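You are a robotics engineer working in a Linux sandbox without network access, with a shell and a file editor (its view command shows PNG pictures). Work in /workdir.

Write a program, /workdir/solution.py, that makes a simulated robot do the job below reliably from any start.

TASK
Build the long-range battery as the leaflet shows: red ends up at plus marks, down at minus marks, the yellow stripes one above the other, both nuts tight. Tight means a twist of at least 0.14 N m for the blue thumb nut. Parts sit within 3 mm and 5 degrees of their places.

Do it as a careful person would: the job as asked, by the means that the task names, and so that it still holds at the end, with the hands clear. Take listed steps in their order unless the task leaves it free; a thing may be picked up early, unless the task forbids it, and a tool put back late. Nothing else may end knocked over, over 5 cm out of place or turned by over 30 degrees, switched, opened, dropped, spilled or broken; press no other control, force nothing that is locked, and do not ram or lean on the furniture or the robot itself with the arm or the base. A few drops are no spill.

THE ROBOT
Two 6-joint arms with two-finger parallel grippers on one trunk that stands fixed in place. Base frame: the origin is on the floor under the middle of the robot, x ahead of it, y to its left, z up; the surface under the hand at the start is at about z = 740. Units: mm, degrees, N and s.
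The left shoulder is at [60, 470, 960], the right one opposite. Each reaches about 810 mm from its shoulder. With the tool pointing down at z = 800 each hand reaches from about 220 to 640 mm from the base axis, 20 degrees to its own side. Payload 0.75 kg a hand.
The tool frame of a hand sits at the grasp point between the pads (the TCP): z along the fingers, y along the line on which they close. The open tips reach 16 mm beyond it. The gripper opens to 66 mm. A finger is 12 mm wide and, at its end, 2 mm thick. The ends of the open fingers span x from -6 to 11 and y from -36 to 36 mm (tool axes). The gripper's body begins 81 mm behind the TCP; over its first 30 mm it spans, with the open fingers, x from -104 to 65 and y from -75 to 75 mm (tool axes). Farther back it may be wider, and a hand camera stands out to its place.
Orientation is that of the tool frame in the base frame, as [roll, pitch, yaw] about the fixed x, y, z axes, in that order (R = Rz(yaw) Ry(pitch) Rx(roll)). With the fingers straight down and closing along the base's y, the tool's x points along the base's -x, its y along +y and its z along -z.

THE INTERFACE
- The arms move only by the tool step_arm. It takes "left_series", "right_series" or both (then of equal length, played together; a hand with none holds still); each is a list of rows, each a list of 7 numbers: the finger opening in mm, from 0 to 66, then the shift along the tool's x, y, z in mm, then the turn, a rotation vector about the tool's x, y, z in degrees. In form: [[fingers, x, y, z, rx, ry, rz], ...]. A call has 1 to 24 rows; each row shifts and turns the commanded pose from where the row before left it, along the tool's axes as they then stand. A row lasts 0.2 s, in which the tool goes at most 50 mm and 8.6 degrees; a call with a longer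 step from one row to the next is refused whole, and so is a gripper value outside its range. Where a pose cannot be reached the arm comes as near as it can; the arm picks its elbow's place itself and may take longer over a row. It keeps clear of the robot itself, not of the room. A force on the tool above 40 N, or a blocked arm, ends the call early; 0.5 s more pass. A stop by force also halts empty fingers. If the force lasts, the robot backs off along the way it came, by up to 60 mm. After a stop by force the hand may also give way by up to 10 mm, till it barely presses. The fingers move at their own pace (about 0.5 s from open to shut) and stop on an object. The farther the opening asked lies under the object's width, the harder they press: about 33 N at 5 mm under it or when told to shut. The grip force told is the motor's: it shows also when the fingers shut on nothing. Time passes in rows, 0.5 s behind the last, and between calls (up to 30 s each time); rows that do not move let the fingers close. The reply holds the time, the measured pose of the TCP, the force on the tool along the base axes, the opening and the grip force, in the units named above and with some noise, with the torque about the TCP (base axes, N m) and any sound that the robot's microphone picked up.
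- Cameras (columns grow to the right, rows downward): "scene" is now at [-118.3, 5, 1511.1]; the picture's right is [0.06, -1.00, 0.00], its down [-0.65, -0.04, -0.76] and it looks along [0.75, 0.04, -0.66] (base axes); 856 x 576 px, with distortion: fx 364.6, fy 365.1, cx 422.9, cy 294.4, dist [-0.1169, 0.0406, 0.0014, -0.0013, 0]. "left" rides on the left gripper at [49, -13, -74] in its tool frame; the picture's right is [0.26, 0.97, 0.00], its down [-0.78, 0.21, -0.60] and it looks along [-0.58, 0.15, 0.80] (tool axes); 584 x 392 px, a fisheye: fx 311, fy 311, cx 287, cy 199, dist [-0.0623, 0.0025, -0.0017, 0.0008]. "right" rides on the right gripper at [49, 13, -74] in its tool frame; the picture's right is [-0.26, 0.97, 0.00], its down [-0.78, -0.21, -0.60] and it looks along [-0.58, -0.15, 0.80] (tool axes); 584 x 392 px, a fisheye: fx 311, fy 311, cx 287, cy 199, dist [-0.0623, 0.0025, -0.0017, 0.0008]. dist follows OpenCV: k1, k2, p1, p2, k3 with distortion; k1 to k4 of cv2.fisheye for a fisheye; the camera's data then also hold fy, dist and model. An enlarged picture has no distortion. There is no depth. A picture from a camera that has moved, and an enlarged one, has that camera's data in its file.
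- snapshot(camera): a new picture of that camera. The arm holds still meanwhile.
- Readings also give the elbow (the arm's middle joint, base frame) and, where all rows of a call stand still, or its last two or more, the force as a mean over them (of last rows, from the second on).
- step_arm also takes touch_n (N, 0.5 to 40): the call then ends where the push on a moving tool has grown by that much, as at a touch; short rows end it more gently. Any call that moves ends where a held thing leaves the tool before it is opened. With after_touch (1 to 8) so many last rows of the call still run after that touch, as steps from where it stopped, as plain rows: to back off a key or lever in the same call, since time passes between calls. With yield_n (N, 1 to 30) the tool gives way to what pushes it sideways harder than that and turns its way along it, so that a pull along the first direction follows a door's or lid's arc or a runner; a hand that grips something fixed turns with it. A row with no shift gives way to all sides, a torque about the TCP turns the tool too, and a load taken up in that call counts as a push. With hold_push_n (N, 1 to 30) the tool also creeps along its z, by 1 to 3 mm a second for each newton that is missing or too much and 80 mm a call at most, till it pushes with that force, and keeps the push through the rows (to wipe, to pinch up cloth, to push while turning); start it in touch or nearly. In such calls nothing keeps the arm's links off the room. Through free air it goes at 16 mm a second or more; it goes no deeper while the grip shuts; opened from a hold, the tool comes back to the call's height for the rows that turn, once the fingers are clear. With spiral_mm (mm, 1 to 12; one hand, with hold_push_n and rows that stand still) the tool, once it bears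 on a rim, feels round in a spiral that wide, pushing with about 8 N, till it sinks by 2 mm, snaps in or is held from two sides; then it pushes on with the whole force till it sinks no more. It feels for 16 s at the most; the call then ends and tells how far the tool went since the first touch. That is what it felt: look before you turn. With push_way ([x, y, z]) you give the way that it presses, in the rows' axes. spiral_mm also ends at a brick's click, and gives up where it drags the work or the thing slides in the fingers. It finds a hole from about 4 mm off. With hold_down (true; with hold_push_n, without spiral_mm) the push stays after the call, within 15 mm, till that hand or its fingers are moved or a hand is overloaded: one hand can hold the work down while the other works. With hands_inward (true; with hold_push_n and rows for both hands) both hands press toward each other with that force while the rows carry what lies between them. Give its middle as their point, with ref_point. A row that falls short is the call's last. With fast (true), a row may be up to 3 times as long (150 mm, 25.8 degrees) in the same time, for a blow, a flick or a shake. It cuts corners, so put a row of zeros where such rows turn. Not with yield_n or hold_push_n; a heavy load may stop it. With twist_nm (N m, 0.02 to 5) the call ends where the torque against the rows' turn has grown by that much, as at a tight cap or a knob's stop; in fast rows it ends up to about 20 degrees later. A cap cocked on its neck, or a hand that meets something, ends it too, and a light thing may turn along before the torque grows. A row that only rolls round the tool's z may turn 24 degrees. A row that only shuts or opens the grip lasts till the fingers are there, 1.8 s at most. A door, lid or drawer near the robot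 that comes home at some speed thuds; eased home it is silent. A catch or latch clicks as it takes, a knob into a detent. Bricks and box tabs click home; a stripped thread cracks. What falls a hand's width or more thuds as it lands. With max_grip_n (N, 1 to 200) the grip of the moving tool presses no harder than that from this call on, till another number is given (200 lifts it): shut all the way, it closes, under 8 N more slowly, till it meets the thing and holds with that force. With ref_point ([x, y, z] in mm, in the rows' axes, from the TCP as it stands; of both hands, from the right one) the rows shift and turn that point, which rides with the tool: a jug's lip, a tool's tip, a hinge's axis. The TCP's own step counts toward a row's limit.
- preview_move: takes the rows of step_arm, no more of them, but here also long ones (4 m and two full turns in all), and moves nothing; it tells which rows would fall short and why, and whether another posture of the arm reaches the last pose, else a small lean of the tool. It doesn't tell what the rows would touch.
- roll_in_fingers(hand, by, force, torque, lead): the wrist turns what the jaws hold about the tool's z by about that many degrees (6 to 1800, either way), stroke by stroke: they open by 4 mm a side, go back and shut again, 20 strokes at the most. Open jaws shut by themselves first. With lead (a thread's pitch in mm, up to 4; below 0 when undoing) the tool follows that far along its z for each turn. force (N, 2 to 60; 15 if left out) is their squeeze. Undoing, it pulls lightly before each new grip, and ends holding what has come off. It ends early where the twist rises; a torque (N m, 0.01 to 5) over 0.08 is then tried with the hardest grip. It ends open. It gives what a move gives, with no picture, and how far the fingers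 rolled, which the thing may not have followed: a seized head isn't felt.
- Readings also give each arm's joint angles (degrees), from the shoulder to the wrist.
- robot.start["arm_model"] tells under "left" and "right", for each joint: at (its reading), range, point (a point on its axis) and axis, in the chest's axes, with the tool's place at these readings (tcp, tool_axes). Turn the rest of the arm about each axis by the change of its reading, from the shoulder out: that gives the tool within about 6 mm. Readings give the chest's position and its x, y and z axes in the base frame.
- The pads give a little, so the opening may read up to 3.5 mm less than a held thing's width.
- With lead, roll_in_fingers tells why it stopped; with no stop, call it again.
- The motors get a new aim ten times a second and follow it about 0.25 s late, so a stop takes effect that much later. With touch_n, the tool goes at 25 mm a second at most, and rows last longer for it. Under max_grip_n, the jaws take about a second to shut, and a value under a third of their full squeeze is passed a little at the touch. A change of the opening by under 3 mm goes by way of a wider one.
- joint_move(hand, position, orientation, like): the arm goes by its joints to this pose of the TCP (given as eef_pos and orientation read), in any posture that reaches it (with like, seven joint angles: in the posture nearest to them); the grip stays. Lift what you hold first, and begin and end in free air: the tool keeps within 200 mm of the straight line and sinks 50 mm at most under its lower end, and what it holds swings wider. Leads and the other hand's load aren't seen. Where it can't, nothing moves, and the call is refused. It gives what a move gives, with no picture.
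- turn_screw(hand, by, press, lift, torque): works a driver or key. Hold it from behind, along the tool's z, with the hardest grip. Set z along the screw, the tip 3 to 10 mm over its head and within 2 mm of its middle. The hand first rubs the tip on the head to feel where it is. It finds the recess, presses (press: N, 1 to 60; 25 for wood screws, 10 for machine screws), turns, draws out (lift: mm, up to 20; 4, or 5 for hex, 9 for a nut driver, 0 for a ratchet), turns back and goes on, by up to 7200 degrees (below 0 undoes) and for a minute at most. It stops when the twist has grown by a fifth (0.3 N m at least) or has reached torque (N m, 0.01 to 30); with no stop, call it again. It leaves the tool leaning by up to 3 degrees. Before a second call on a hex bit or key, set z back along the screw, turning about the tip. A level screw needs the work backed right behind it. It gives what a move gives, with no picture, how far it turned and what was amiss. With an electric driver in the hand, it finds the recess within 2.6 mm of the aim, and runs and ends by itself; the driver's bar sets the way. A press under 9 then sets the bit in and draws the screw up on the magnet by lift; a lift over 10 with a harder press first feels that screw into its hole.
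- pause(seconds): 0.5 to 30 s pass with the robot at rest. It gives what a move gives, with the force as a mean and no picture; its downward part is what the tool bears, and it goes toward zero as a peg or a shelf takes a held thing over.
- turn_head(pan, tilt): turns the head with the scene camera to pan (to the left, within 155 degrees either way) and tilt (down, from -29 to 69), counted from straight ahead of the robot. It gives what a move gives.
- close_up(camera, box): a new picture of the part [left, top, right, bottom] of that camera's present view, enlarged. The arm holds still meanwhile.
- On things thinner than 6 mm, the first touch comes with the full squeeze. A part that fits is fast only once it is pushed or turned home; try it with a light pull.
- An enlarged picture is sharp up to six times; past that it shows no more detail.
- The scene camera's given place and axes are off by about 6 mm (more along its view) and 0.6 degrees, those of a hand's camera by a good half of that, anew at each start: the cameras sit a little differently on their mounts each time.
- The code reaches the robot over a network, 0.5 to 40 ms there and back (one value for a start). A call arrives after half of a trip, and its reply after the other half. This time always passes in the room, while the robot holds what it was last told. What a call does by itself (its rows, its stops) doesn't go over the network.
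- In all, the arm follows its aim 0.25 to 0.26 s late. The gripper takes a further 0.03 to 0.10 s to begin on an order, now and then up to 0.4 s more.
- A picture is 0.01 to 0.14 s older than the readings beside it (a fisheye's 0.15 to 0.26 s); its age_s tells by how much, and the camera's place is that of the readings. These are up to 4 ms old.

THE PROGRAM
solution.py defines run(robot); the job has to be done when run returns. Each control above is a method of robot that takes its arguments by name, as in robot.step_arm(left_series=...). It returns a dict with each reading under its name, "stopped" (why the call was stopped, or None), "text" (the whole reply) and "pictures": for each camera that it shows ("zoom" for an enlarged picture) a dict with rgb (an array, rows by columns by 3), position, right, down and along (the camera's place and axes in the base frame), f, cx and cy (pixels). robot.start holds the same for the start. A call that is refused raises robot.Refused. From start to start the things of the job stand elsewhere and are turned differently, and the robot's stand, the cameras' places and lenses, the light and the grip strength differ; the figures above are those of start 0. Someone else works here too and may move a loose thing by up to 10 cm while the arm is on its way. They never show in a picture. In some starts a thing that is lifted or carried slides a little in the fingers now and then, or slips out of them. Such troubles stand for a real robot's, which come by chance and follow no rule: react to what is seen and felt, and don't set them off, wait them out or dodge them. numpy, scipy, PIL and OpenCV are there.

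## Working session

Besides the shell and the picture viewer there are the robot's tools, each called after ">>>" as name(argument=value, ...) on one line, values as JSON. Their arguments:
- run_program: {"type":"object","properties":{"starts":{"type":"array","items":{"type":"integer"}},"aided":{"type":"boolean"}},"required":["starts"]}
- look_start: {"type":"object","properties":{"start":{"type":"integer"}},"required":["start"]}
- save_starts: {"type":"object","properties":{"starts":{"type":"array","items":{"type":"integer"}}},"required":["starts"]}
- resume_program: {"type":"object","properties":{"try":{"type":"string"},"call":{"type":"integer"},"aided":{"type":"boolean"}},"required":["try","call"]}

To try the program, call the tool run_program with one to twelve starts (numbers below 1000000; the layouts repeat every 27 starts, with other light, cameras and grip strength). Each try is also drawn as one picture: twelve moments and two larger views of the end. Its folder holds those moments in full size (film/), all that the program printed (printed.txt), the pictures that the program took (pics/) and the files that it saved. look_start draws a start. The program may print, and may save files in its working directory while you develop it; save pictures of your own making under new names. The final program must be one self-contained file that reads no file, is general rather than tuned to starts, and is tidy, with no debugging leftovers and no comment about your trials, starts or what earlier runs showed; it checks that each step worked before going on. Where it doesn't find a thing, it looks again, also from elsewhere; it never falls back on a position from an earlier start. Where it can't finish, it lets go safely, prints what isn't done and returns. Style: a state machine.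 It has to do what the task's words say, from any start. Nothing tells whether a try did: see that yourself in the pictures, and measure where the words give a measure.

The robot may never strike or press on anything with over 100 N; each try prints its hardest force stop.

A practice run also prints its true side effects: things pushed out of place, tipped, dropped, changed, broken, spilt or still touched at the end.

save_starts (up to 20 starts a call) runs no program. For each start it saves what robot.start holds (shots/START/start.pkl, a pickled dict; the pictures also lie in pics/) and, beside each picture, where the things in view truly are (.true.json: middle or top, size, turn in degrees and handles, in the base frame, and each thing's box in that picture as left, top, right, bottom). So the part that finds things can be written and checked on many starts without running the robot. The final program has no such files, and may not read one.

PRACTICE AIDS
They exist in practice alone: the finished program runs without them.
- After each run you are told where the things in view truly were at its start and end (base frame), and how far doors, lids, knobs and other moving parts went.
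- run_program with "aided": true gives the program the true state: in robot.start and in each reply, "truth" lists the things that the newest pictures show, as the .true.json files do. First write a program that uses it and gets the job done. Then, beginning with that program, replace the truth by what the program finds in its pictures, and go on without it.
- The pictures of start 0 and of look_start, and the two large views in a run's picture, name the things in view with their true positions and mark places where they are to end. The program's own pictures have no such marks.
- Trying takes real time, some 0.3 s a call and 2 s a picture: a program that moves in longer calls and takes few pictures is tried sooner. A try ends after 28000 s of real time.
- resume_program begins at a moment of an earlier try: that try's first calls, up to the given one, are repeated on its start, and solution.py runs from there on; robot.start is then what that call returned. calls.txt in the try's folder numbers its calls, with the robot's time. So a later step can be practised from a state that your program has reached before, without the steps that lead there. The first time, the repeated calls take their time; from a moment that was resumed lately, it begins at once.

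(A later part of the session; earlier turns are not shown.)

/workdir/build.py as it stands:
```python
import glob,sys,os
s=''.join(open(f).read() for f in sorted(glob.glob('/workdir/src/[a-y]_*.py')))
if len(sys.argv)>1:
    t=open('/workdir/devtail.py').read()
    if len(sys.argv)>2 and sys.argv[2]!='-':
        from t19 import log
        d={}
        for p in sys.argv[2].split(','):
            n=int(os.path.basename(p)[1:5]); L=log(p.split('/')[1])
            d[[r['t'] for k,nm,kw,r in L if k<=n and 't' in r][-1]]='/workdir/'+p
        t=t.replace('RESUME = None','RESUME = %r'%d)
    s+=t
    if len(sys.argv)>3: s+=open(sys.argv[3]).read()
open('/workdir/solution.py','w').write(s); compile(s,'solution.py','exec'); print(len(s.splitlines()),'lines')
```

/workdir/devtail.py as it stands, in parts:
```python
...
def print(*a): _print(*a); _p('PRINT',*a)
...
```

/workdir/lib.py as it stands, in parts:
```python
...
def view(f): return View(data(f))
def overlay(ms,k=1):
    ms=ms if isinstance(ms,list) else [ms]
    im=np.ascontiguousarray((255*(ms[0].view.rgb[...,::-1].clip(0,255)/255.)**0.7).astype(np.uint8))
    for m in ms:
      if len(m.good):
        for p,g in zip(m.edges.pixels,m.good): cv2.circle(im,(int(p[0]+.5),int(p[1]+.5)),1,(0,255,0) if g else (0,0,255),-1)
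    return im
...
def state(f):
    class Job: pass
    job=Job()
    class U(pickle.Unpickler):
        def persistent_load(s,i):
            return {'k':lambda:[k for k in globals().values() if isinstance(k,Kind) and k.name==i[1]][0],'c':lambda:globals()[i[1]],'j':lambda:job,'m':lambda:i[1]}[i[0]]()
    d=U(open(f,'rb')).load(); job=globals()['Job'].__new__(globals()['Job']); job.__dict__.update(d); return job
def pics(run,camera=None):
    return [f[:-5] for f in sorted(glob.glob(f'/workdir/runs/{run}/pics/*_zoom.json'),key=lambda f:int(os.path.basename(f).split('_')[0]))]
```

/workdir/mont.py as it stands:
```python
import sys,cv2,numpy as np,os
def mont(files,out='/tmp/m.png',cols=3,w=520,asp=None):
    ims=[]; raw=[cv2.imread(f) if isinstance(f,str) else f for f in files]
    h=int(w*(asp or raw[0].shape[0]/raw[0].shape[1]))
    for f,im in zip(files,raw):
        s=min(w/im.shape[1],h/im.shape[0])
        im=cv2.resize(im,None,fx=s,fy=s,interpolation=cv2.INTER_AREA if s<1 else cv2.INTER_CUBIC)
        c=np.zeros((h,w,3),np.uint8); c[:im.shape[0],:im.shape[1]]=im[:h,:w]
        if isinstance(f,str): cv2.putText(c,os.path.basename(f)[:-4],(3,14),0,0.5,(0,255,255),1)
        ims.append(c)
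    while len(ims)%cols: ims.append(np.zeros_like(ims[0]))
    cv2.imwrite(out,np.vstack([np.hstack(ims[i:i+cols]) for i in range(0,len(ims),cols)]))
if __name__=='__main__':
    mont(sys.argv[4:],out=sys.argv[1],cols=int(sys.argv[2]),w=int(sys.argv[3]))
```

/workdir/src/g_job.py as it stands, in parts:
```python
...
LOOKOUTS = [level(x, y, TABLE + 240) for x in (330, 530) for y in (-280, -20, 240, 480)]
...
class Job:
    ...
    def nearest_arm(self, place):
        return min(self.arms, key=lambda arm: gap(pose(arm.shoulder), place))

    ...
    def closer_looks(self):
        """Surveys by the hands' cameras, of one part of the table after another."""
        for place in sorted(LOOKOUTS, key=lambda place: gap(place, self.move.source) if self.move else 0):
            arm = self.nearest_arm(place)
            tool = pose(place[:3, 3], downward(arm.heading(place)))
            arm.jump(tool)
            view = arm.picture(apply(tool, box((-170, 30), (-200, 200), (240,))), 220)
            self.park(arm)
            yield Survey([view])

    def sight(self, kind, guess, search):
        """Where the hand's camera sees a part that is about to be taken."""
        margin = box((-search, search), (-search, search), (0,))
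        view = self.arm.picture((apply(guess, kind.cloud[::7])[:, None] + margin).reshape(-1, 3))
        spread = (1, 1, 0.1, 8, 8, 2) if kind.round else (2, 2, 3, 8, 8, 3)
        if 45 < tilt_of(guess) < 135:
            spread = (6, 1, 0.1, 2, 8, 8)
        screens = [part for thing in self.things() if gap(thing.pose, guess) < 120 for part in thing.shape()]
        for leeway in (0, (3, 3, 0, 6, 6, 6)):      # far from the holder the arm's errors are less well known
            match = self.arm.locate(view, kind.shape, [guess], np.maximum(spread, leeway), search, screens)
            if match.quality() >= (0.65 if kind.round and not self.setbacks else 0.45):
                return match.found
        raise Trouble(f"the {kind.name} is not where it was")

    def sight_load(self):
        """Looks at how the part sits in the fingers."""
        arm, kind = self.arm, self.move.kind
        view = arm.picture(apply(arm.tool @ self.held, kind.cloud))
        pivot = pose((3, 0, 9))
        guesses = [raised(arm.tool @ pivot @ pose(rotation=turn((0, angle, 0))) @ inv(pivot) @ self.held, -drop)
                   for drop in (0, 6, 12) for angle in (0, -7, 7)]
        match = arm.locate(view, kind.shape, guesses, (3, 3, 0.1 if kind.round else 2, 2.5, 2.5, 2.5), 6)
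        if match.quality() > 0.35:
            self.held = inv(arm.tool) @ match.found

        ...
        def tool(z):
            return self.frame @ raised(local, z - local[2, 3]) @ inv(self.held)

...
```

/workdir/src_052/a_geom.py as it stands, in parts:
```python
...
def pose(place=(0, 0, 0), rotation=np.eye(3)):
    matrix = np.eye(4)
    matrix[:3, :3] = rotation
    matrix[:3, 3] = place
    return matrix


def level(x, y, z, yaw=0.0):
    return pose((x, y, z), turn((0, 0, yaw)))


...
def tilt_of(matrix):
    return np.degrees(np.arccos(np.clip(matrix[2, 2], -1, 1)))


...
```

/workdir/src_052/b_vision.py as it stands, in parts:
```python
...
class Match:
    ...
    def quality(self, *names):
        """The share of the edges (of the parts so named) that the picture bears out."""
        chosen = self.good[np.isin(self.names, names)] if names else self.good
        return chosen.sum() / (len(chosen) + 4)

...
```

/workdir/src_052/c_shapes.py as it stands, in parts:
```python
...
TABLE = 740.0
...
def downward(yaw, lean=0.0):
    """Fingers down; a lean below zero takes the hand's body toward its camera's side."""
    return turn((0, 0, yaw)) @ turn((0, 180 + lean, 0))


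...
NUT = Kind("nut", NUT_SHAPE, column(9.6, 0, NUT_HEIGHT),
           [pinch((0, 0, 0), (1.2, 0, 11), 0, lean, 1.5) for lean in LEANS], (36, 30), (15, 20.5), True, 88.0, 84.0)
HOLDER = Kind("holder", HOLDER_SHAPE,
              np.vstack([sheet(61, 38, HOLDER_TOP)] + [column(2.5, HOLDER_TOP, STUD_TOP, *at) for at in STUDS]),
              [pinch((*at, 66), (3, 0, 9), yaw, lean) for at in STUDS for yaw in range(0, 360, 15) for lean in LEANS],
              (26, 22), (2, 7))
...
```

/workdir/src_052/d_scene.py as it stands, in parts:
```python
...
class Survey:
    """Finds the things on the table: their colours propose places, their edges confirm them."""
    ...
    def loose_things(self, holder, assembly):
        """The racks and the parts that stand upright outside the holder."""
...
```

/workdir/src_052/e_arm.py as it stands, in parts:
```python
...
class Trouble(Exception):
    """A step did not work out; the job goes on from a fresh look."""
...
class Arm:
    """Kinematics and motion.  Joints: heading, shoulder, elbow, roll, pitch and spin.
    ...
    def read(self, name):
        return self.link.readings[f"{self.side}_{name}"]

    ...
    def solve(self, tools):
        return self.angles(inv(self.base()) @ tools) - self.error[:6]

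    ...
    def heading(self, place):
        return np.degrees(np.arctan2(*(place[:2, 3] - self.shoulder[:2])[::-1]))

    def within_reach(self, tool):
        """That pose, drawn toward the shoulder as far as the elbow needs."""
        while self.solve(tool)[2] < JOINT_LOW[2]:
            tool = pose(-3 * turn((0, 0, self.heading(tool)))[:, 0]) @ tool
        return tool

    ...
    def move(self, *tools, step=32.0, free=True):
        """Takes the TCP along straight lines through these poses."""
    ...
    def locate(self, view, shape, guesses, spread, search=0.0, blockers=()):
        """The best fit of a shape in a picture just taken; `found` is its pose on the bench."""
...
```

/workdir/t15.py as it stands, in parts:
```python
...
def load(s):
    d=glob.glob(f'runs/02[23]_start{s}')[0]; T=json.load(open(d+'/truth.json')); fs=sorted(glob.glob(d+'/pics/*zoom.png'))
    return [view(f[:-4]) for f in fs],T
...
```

View /tmp/m.png

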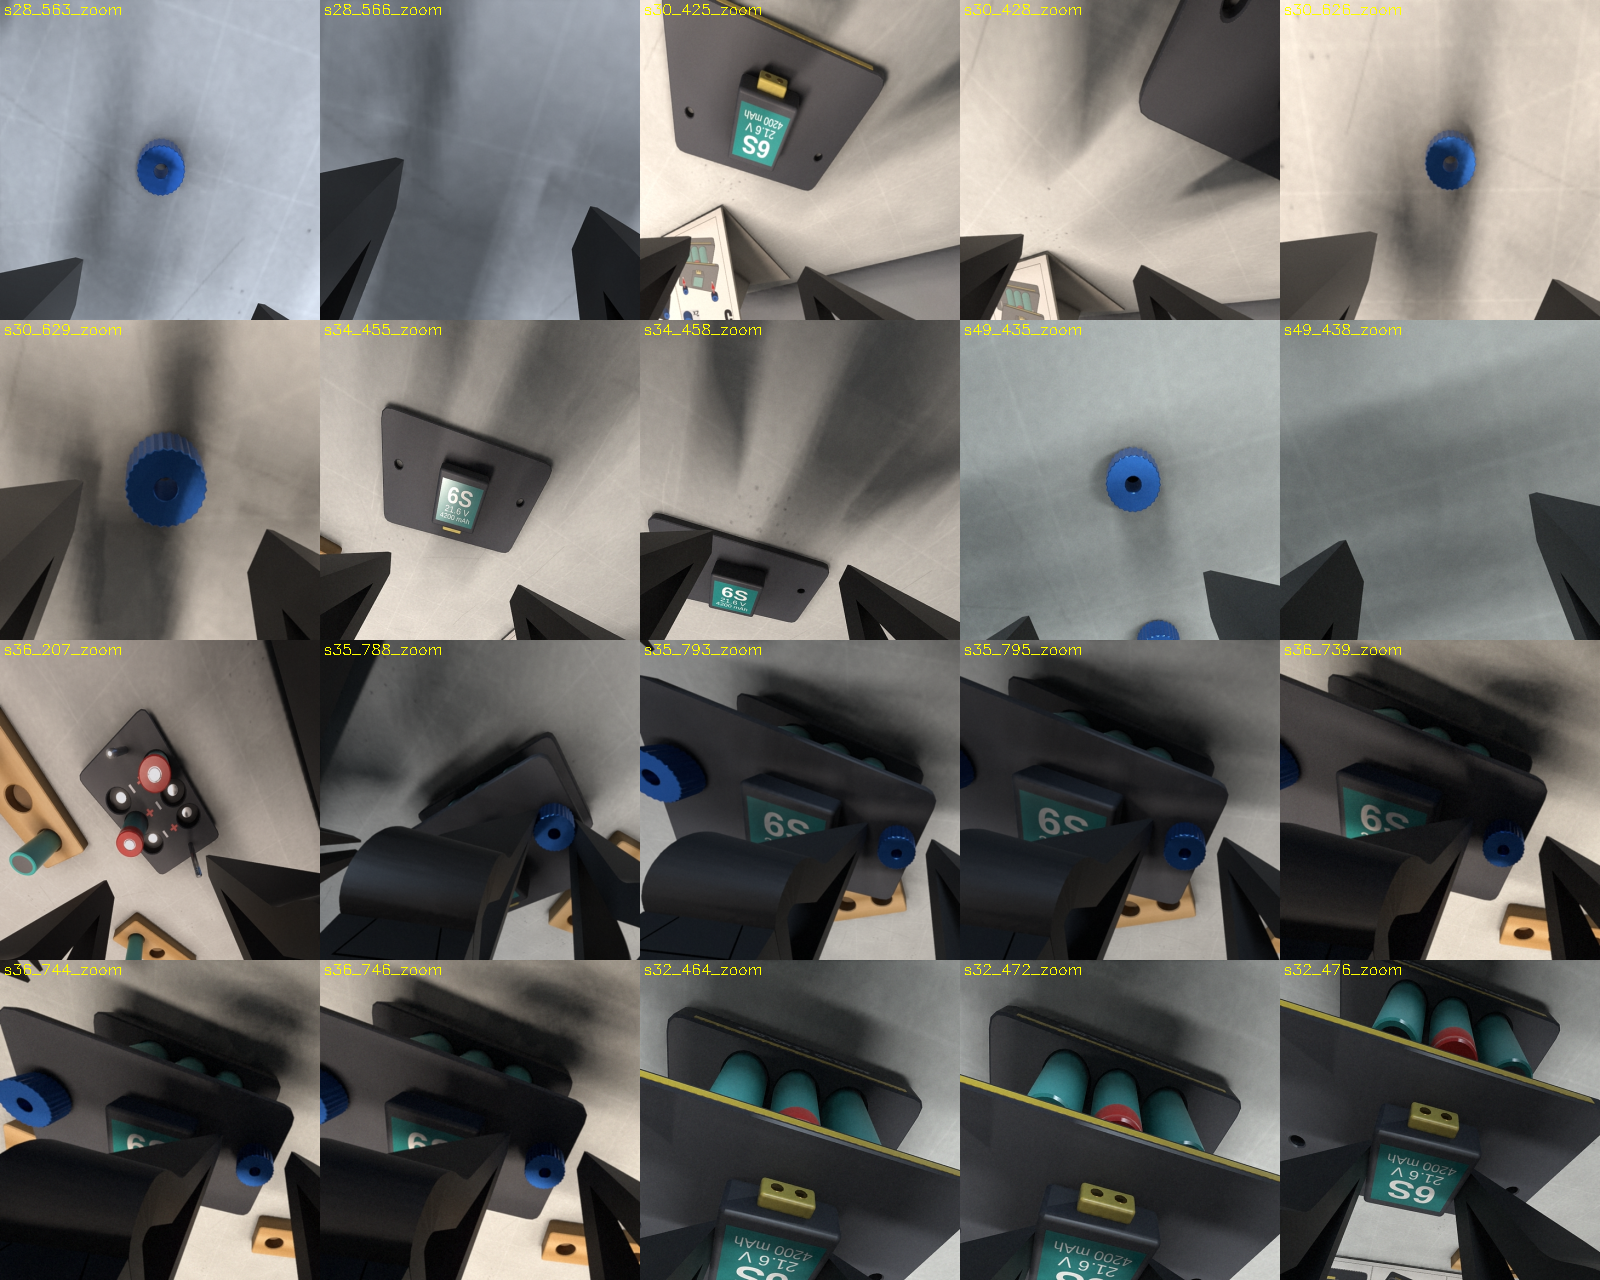

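```bash
cd /workdir; cat > t43.py <<'E'
import re,glob,numpy as np
for f in sorted(glob.glob('runs/051_*/dev.txt')):
    rows=[]; q=[]
    for l in open(f,errors='ignore'):
        w=l.split()
        if len(w)<3: continue
        if w[2]=='see' and w[3]=='sight_holder': q.append(float(w[4][1:]))
        elif w[2] in('miss','held'): est=float(w[-1]); kind=w[2]; n=w[0]
        elif w[2]=='TRUTH': rows.append((n,kind,q[-1],(est-float(w[4])+180)%360-180)); q=[]
    e=np.array([r[3] for r in rows]); Q=np.array([r[2] for r in rows]); m=np.median(e)
    print(f[5:-8],len(rows),'bias %.1f'%m,'q pct',np.percentile(Q,[0,5,25,50]).round(2),'outliers',[(r[0],r[1],r[2],round(r[3],1)) for r in rows if abs(r[3]-m)>2.5])
E
python3 t43.py; sed -n '/^class View/,/^class Match/p' src/b_vision.py
```

```text
051_start0 37 bias 0.3 q pct [0.79 0.79 0.8  0.83] outliers []
051_start11 111 bias 0.5 q pct [0.69 0.74 0.81 0.88] outliers []
051_start21 62 bias 0.6 q pct [0.76 0.8  0.83 0.85] outliers []
051_start22 11 bias -0.1 q pct [0.87 0.88 0.9  0.94] outliers []
051_start4 137 bias 0.1 q pct [0.78 0.83 0.86 0.91] outliers []
051_start8 106 bias 0.3 q pct [0.4  0.75 0.81 0.87] outliers []
class View(Lens):
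    """An enlarged (distortion-free) picture."""

    def __init__(self, data):
        super().__init__(data)
        self.rgb = cv2.GaussianBlur(np.asarray(data["rgb"], np.float32), (0, 0), 0.7)
        self.slopes = {}

    def colours(self, pixels, image=None):
        pixels = np.asarray(pixels, np.float32)
        return cv2.remap(self.rgb if image is None else image, pixels[..., 0], pixels[..., 1],
                         cv2.INTER_LINEAR, borderMode=cv2.BORDER_REPLICATE)

    def inside(self, pixels, margin=2):
        return ((pixels > margin) & (pixels < self.size - 1 - margin)).all(-1)

    def slope(self, blur):
        """Colour gradients relative to the brightness: rows x columns x 6."""
        if blur not in self.slopes:
            soft = cv2.GaussianBlur(self.rgb, (0, 0), blur)
            both = np.dstack([cv2.Sobel(soft, cv2.CV_32F, 1, 0), cv2.Sobel(soft, cv2.CV_32F, 0, 1)])
            self.slopes[blur] = both * blur / (soft.mean(2, keepdims=True) + 25)
        return self.slopes[blur]


class Part:
    """A convex solid, seen by its outline, or a flat figure on a face with that normal.

    The tone grows from outside to inside; slack is how far the true edge may lie off.
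    """

    def __init__(self, points, tone, normal=None, slack=0.1, name=""):
        self.points = np.vstack(points) if isinstance(points, list) else points
        self.tone, self.slack, self.name = tone, slack, name
        self.normal = None if normal is None else np.array(normal, float)
        self.planes = None
        if normal is None:
            planes = ConvexHull(self.points).equations
            self.planes = planes[np.unique(planes.round(3), axis=0, return_index=True)[1]]

    def moved(self, matrix, slack=0.0, name=None):
        part = copy.copy(self)
        part.points = apply(matrix, self.points)
        part.slack, part.name = max(self.slack, slack), self.name if name is None else name
        if self.planes is None:
            part.normal = matrix[:3, :3] @ self.normal
        else:
            part.planes = self.planes @ inv(matrix)
        return part


def moved(shape, matrix, slack=0.0, name=None):
    return [part.moved(matrix, slack, name) for part in shape]


def hidden(points, eye, planes):
    """Which points a convex solid hides from the eye."""
    near = planes[:, :3] @ eye + planes[:, 3] + 0.25
    far = points @ planes[:, :3].T + planes[:, 3] + 0.25
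    crossing = near / np.where(near == far, 1e-9, near - far)
    enter = np.where((near > 0) & (far <= 0), crossing, 0).max(1)
    leave = np.where((near <= 0) & (far > 0), crossing, 1).min(1)
    return (enter < leave) & ~((near > 0) & (far > 0)).any(1)


class Edges:
    """Points along the visible edges of a shape that stands at a pose in a camera's frame."""

    def __init__(self, view, shape, matrix, blockers=(), spacing=5.0):
        back = inv(matrix)
        eye, found = back[:3, 3], []
        for index, part in enumerate(shape):
            if part.tone is None:
                continue
            if part.planes is None and (eye - part.points[0]) @ part.normal <= 0:
                continue
            seen = apply(matrix, part.points)
            pixels = view.pixels(seen)
            order = np.arange(len(pixels))
            if part.planes is not None:
                order = cv2.convexHull(pixels.astype(np.float32), returnPoints=False).ravel()
            if cv2.contourArea(pixels[order].astype(np.float32), oriented=True) < 0:
                order = order[::-1]
            after = np.roll(order, -1)
            way = np.r_[0, np.cumsum(norm(pixels[after] - pixels[order], axis=1))]
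            stops = np.arange(spacing / 2, min(way[-1], 8000), spacing)
            side = np.searchsorted(way, stops) - 1
            share = (stops - way[side]) / (way[side + 1] - way[side])
            a, b = order[side], after[side]
            share = share * seen[a, 2] / (share * seen[a, 2] + (1 - share) * seen[b, 2])
            along = part.points[b] - part.points[a]
            points = part.points[a] + along * share[:, None]
            probes = points if part.normal is None else points + 1.2 * part.normal
            found.append(np.c_[points, along / norm(along, axis=1)[:, None], probes, np.full(len(a), index)])
        table = np.vstack(found)
        table = table[view.inside(view.pixels(apply(matrix, table[:, :3])))]
        for index, part in enumerate(shape):
            if part.planes is not None:
                table = table[~hidden(table[:, 6:9], eye, part.planes) | (table[:, 9] == index)]
        for part in blockers:
            if part.planes is not None:
                table = table[~hidden(table[:, 6:9], eye, part.planes @ matrix)]
        self.points, self.part = table[:, :3], table[:, 9].astype(int)
        self.tone = np.array([part.tone or 0 for part in shape])[self.part]
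        seen = apply(matrix, self.points)
        self.pixels = view.pixels(seen)
        ahead = view.pixels(apply(matrix, self.points + 0.01 * table[:, 3:6])) - self.pixels
        self.normals = np.c_[-ahead[:, 1], ahead[:, 0]] / (norm(ahead, axis=1)[:, None] + 1e-12)
        slack = np.array([part.slack for part in shape])[self.part]
        self.slack = np.maximum(0.6, slack * view.focal[0] / seen[:, 2])
        # How each edge shifts along its normal for a turn and a shift of the shape.
        pull = np.c_[self.normals, -(self.normals * seen[:, :2]).sum(1) / seen[:, 2]]
        pull = (pull * view.focal[0] / seen[:, 2:]) @ matrix[:3, :3]
        self.jacobian = np.c_[np.radians(np.cross(self.points, pull)), pull]

    def __len__(self):
        return len(self.points)

    def profiles(self, view, reach):
        """Offsets along the normals, the step in tone there and its strength from 0 to 1."""
        offsets = np.arange(-reach - 1.5, reach + 1.6, 0.5)
        colours = view.colours(self.pixels[:, None] + self.normals[:, None] * offsets[None, :, None])
        value, light = np.einsum("nsk,nk->ns", colours, TONES[self.tone]), colours.mean(2)
        step = value[:, 4:] - value[:, :-4]
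        step = np.where(self.tone[:, None] == EITHER, np.abs(step), step)
        strength = np.tanh(np.maximum(step / (light[:, 4:] + light[:, :-4] + 50) - 0.012, 0) * 9)
        a, b, c = step[:, :-2], step[:, 1:-1], step[:, 2:]
        exact = offsets[3:-3] + 0.25 * (a - c) / np.minimum(a - 2 * b + c, -1e-6)
        return offsets[3:-3], exact, np.where((b >= c) & (b > a), strength[:, 1:-1], 0)


def slide(view, edges, reach, step=4):
    """The shift of the picture that suits the edges best, and its score."""
    slope = view.slope(0.7 * step)
    grid = np.arange(-(reach // step), reach // step + 1) * step
    shifts = np.stack(np.meshgrid(grid, grid), -1).reshape(-1, 2)
    where = np.rint(edges.pixels[None] + shifts[:, None]).astype(int)
    weights = np.c_[TONES[edges.tone] * edges.normals[:, :1], TONES[edges.tone] * edges.normals[:, 1:]]
    held = np.clip(where, 0, view.size - 1)
    answer = np.einsum("snk,nk->sn", slope[held[..., 1], held[..., 0]], weights.astype(np.float32))
    score = (np.tanh(1.5 * answer) * view.inside(where, 0) * (edges.tone != EITHER)).mean(1)
    return shifts[score.argmax()], score.max()


def slid(view, shape, matrix, reach, blockers=(), step=4):
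    """The pose shifted across the view, by up to reach pixels, to the best match; its score."""
    edges = Edges(view, shape, matrix, blockers, 2.5 * step)
    if len(edges) < 8:
        return matrix, 0.0
    shift, score = slide(view, edges, int(reach), step)
    depth = apply(matrix, edges.points)[:, 2].mean()
    return pose(np.r_[shift / view.focal * depth, 0]) @ matrix, score


class Match:
```

```bash
cd /workdir; python3 - <<'E'
p='src/g_job.py'; s=open(p).read()
old=s[s.index("        for leeway in (0, (3, 3, 0, 6, 6, 6)):"):s.index("    def sight_load(self):")]
new='''        wider = np.maximum(spread, (3, 3, 0, 6, 6, 6))      # far from the holder, the arm's errors are less known
        for leeway, least in ((spread, 0.65 if kind.round and not self.setbacks else 0.45), (wider, 0.65)):
            match = self.arm.locate(view, kind.shape, [guess], leeway, search, screens)
            if match.quality() >= least:
                return match.found
        raise Trouble(f"the {kind.name} is not where it was")

'''
s=s.replace(old,new)
s=s.replace('''            tool = pose(place[:3, 3], downward(arm.heading(place)))
''','''            tool = arm.within_reach(pose(place[:3, 3], downward(arm.heading(place))))
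''')
open(p,'w').write(s)
E
cat > t44.py <<'E'
from lib import *
def setup(run,pkl,call,tag):
    j=state(f'runs/{run}/{pkl}')
    f=open(f'runs/{run}/log.pkl','rb')
    class L: readings={}
    while True:
        try: n,name,kw,r=pickle.load(f)
        except EOFError: break
        if n<=call: L.readings.update(r)
    for a in j.arms: a.link=L
    ref=cv2.imread(f'runs/{run}/o{call:03d}_{tag}.jpg').astype(float)
    best=min(pics(run),key=lambda p:(lambda im:np.abs(255*(im/255.)**.7-ref).mean() if im.shape==ref.shape else 999)(cv2.imread(p+'.png')))
    v=view(best); v.frame=j.arm.tool@j.arm.mount; j.arm.picture=lambda *a:v
    return j
j=setup('051_start22','s0492_fetch.pkl',496,'sight')
lo=Arm.locate
def loc(s,*a):
    m=lo(s,*a); print(a[3],round(m.quality(),2),len(m.good),m.found[:3,3],round(tilt_of(m.found),1)); cv2.imwrite('/tmp/a.jpg',overlay(m)); return m
Arm.locate=loc
try: j.sight(NUT,j.move.source,30)
except Trouble as t: print(t)
for p in LOOKOUTS:
    a=j.nearest_arm(p); t=a.within_reach(pose(p[:3,3],downward(a.heading(p)))); print(a.side,t[:3,3].round(),a.solve(t).round())
E
python3 t44.py; grep -n "Truth\|truly" runs/051_start22/printed.txt | head -2
```

```text
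(1, 1, 0.1, 8, 8, 2) 0.65 59 [ 654.92 -322.31  730.85] 0.2
right [ 330. -280.  980.] [ 37.   6. 100.   0.  76.   2.]
right [330. -20. 980.] [60. 46. 43.  0. 93.  1.]
left [330. 240. 980.] [-41.  10.  96.  -2.  76.  -5.]
left [330. 480. 980.] [  4.  -6. 112.  -2.  76.  -3.]
right [ 530. -280.  980.] [23. 40. 53.  0. 89.  1.]
right [463. -84. 980.] [ 45.  56.  24.   0. 101.   1.]
left [530. 240. 980.] [-26.  43.  48.  -2.  91.  -4.]
left [530. 480. 980.] [ 2. 31. 67. -2. 84. -3.]
```

```bash
cd /workdir; sed -i "s/^lo=Arm.locate/j.loose=[t for t in j.loose if t.kind is not NUT]; lo=Arm.locate/" t44.py; python3 t44.py | head -3; cat > t45.py <<'E'
from lib import *
# would the closer looks of the failed search have found their things?
for n in ('231','238','244','251','258','264'):
    s=Survey([view(f'runs/052_start31/pics/{n}_zoom')]); h=level(326,7,TABLE,-121)
    print(n,[(t.kind.name,*t.pose[:2,3].round().astype(int).tolist()) for t in s.loose_things(h,HOLDER.shape)])
E
python3 t45.py
```

```text
(1, 1, 0.1, 8, 8, 2) 0.51 104 [ 655.41 -323.08  731.42] 0.2
[3.  3.  0.1 8.  8.  6. ] 0.96 109 [ 651.32 -322.26  739.24] 0.3
right [ 330. -280.  980.] [ 37.   6. 100.   0.  76.   2.]
231 [('lid', 565, 374)]
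238 [('rack', 379, 219), ('red-down cell', 361, 181)]
244 [('rack', 464, -48), ('rack', 448, -87), ('red-down cell', 450, -88), ('red-down cell', 480, -13), ('red-down cell', 450, -88)]
251 [('rack', 467, -40), ('red-down cell', 451, -81), ('red-down cell', 484, -4), ('nut', 639, -72)]
258 [('rack', 446, -32), ('red-down cell', 429, -73)]
264 [('rack', 445, -58), ('nut', 597, -120)]
```

```bash
cd /workdir; python3 - <<'E'
p='src/g_job.py'; s=open(p).read()
old=s[s.index("        wider = np.maximum(spread, (3, 3, 0, 6, 6, 6))"):s.index("    def sight_load(self):")]
new='''        wider = np.maximum(spread, (3, 3, 0, 6, 6, 6))      # far from the holder, the arm's errors are less known
        match, freer = (self.arm.locate(view, kind.shape, [guess], each, search, screens) for each in (spread, wider))
        if freer.quality() > max(match.quality() + 0.12, 0.65):
            match = freer
        if match.quality() < (0.65 if kind.round and not self.setbacks else 0.45):
            raise Trouble(f"the {kind.name} is not where it was")
        return match.found

'''
s=s.replace(old,new)
open(p,'w').write(s)
E
python3 t44.py | head -2; python3 build.py; awk 'length>120' solution.py | wc -l; cp -r src src_054; cp solution.py solution_054.py; diff solution_052.py solution.py
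```

```text
(1, 1, 0.1, 8, 8, 2) 0.51 104 [ 655.41 -323.08  731.42] 0.2
[3.  3.  0.1 8.  8.  6. ] 0.96 109 [ 651.32 -322.26  739.24] 0.3
1892 lines
0
1260c1260
< LOOKOUTS = [level(x, y, TABLE + 240) for x in (330, 530) for y in (-200, 60, 320)]
---
> LOOKOUTS = [level(x, y, TABLE + 240) for x in (330, 530) for y in (-280, -20, 240, 480)]
1399c1399
<             tool = pose(place[:3, 3], downward(arm.heading(place)))
---
>             tool = arm.within_reach(pose(place[:3, 3], downward(arm.heading(place))))
1413c1413,1416
<         match = self.arm.locate(view, kind.shape, [guess], spread, search, screens)
---
>         wider = np.maximum(spread, (3, 3, 0, 6, 6, 6))      # far from the holder, the arm's errors are less known
>         match, freer = (self.arm.locate(view, kind.shape, [guess], each, search, screens) for each in (spread, wider))
>         if freer.quality() > max(match.quality() + 0.12, 0.65):
>             match = freer
1513a1517
>         self.missed = []
```

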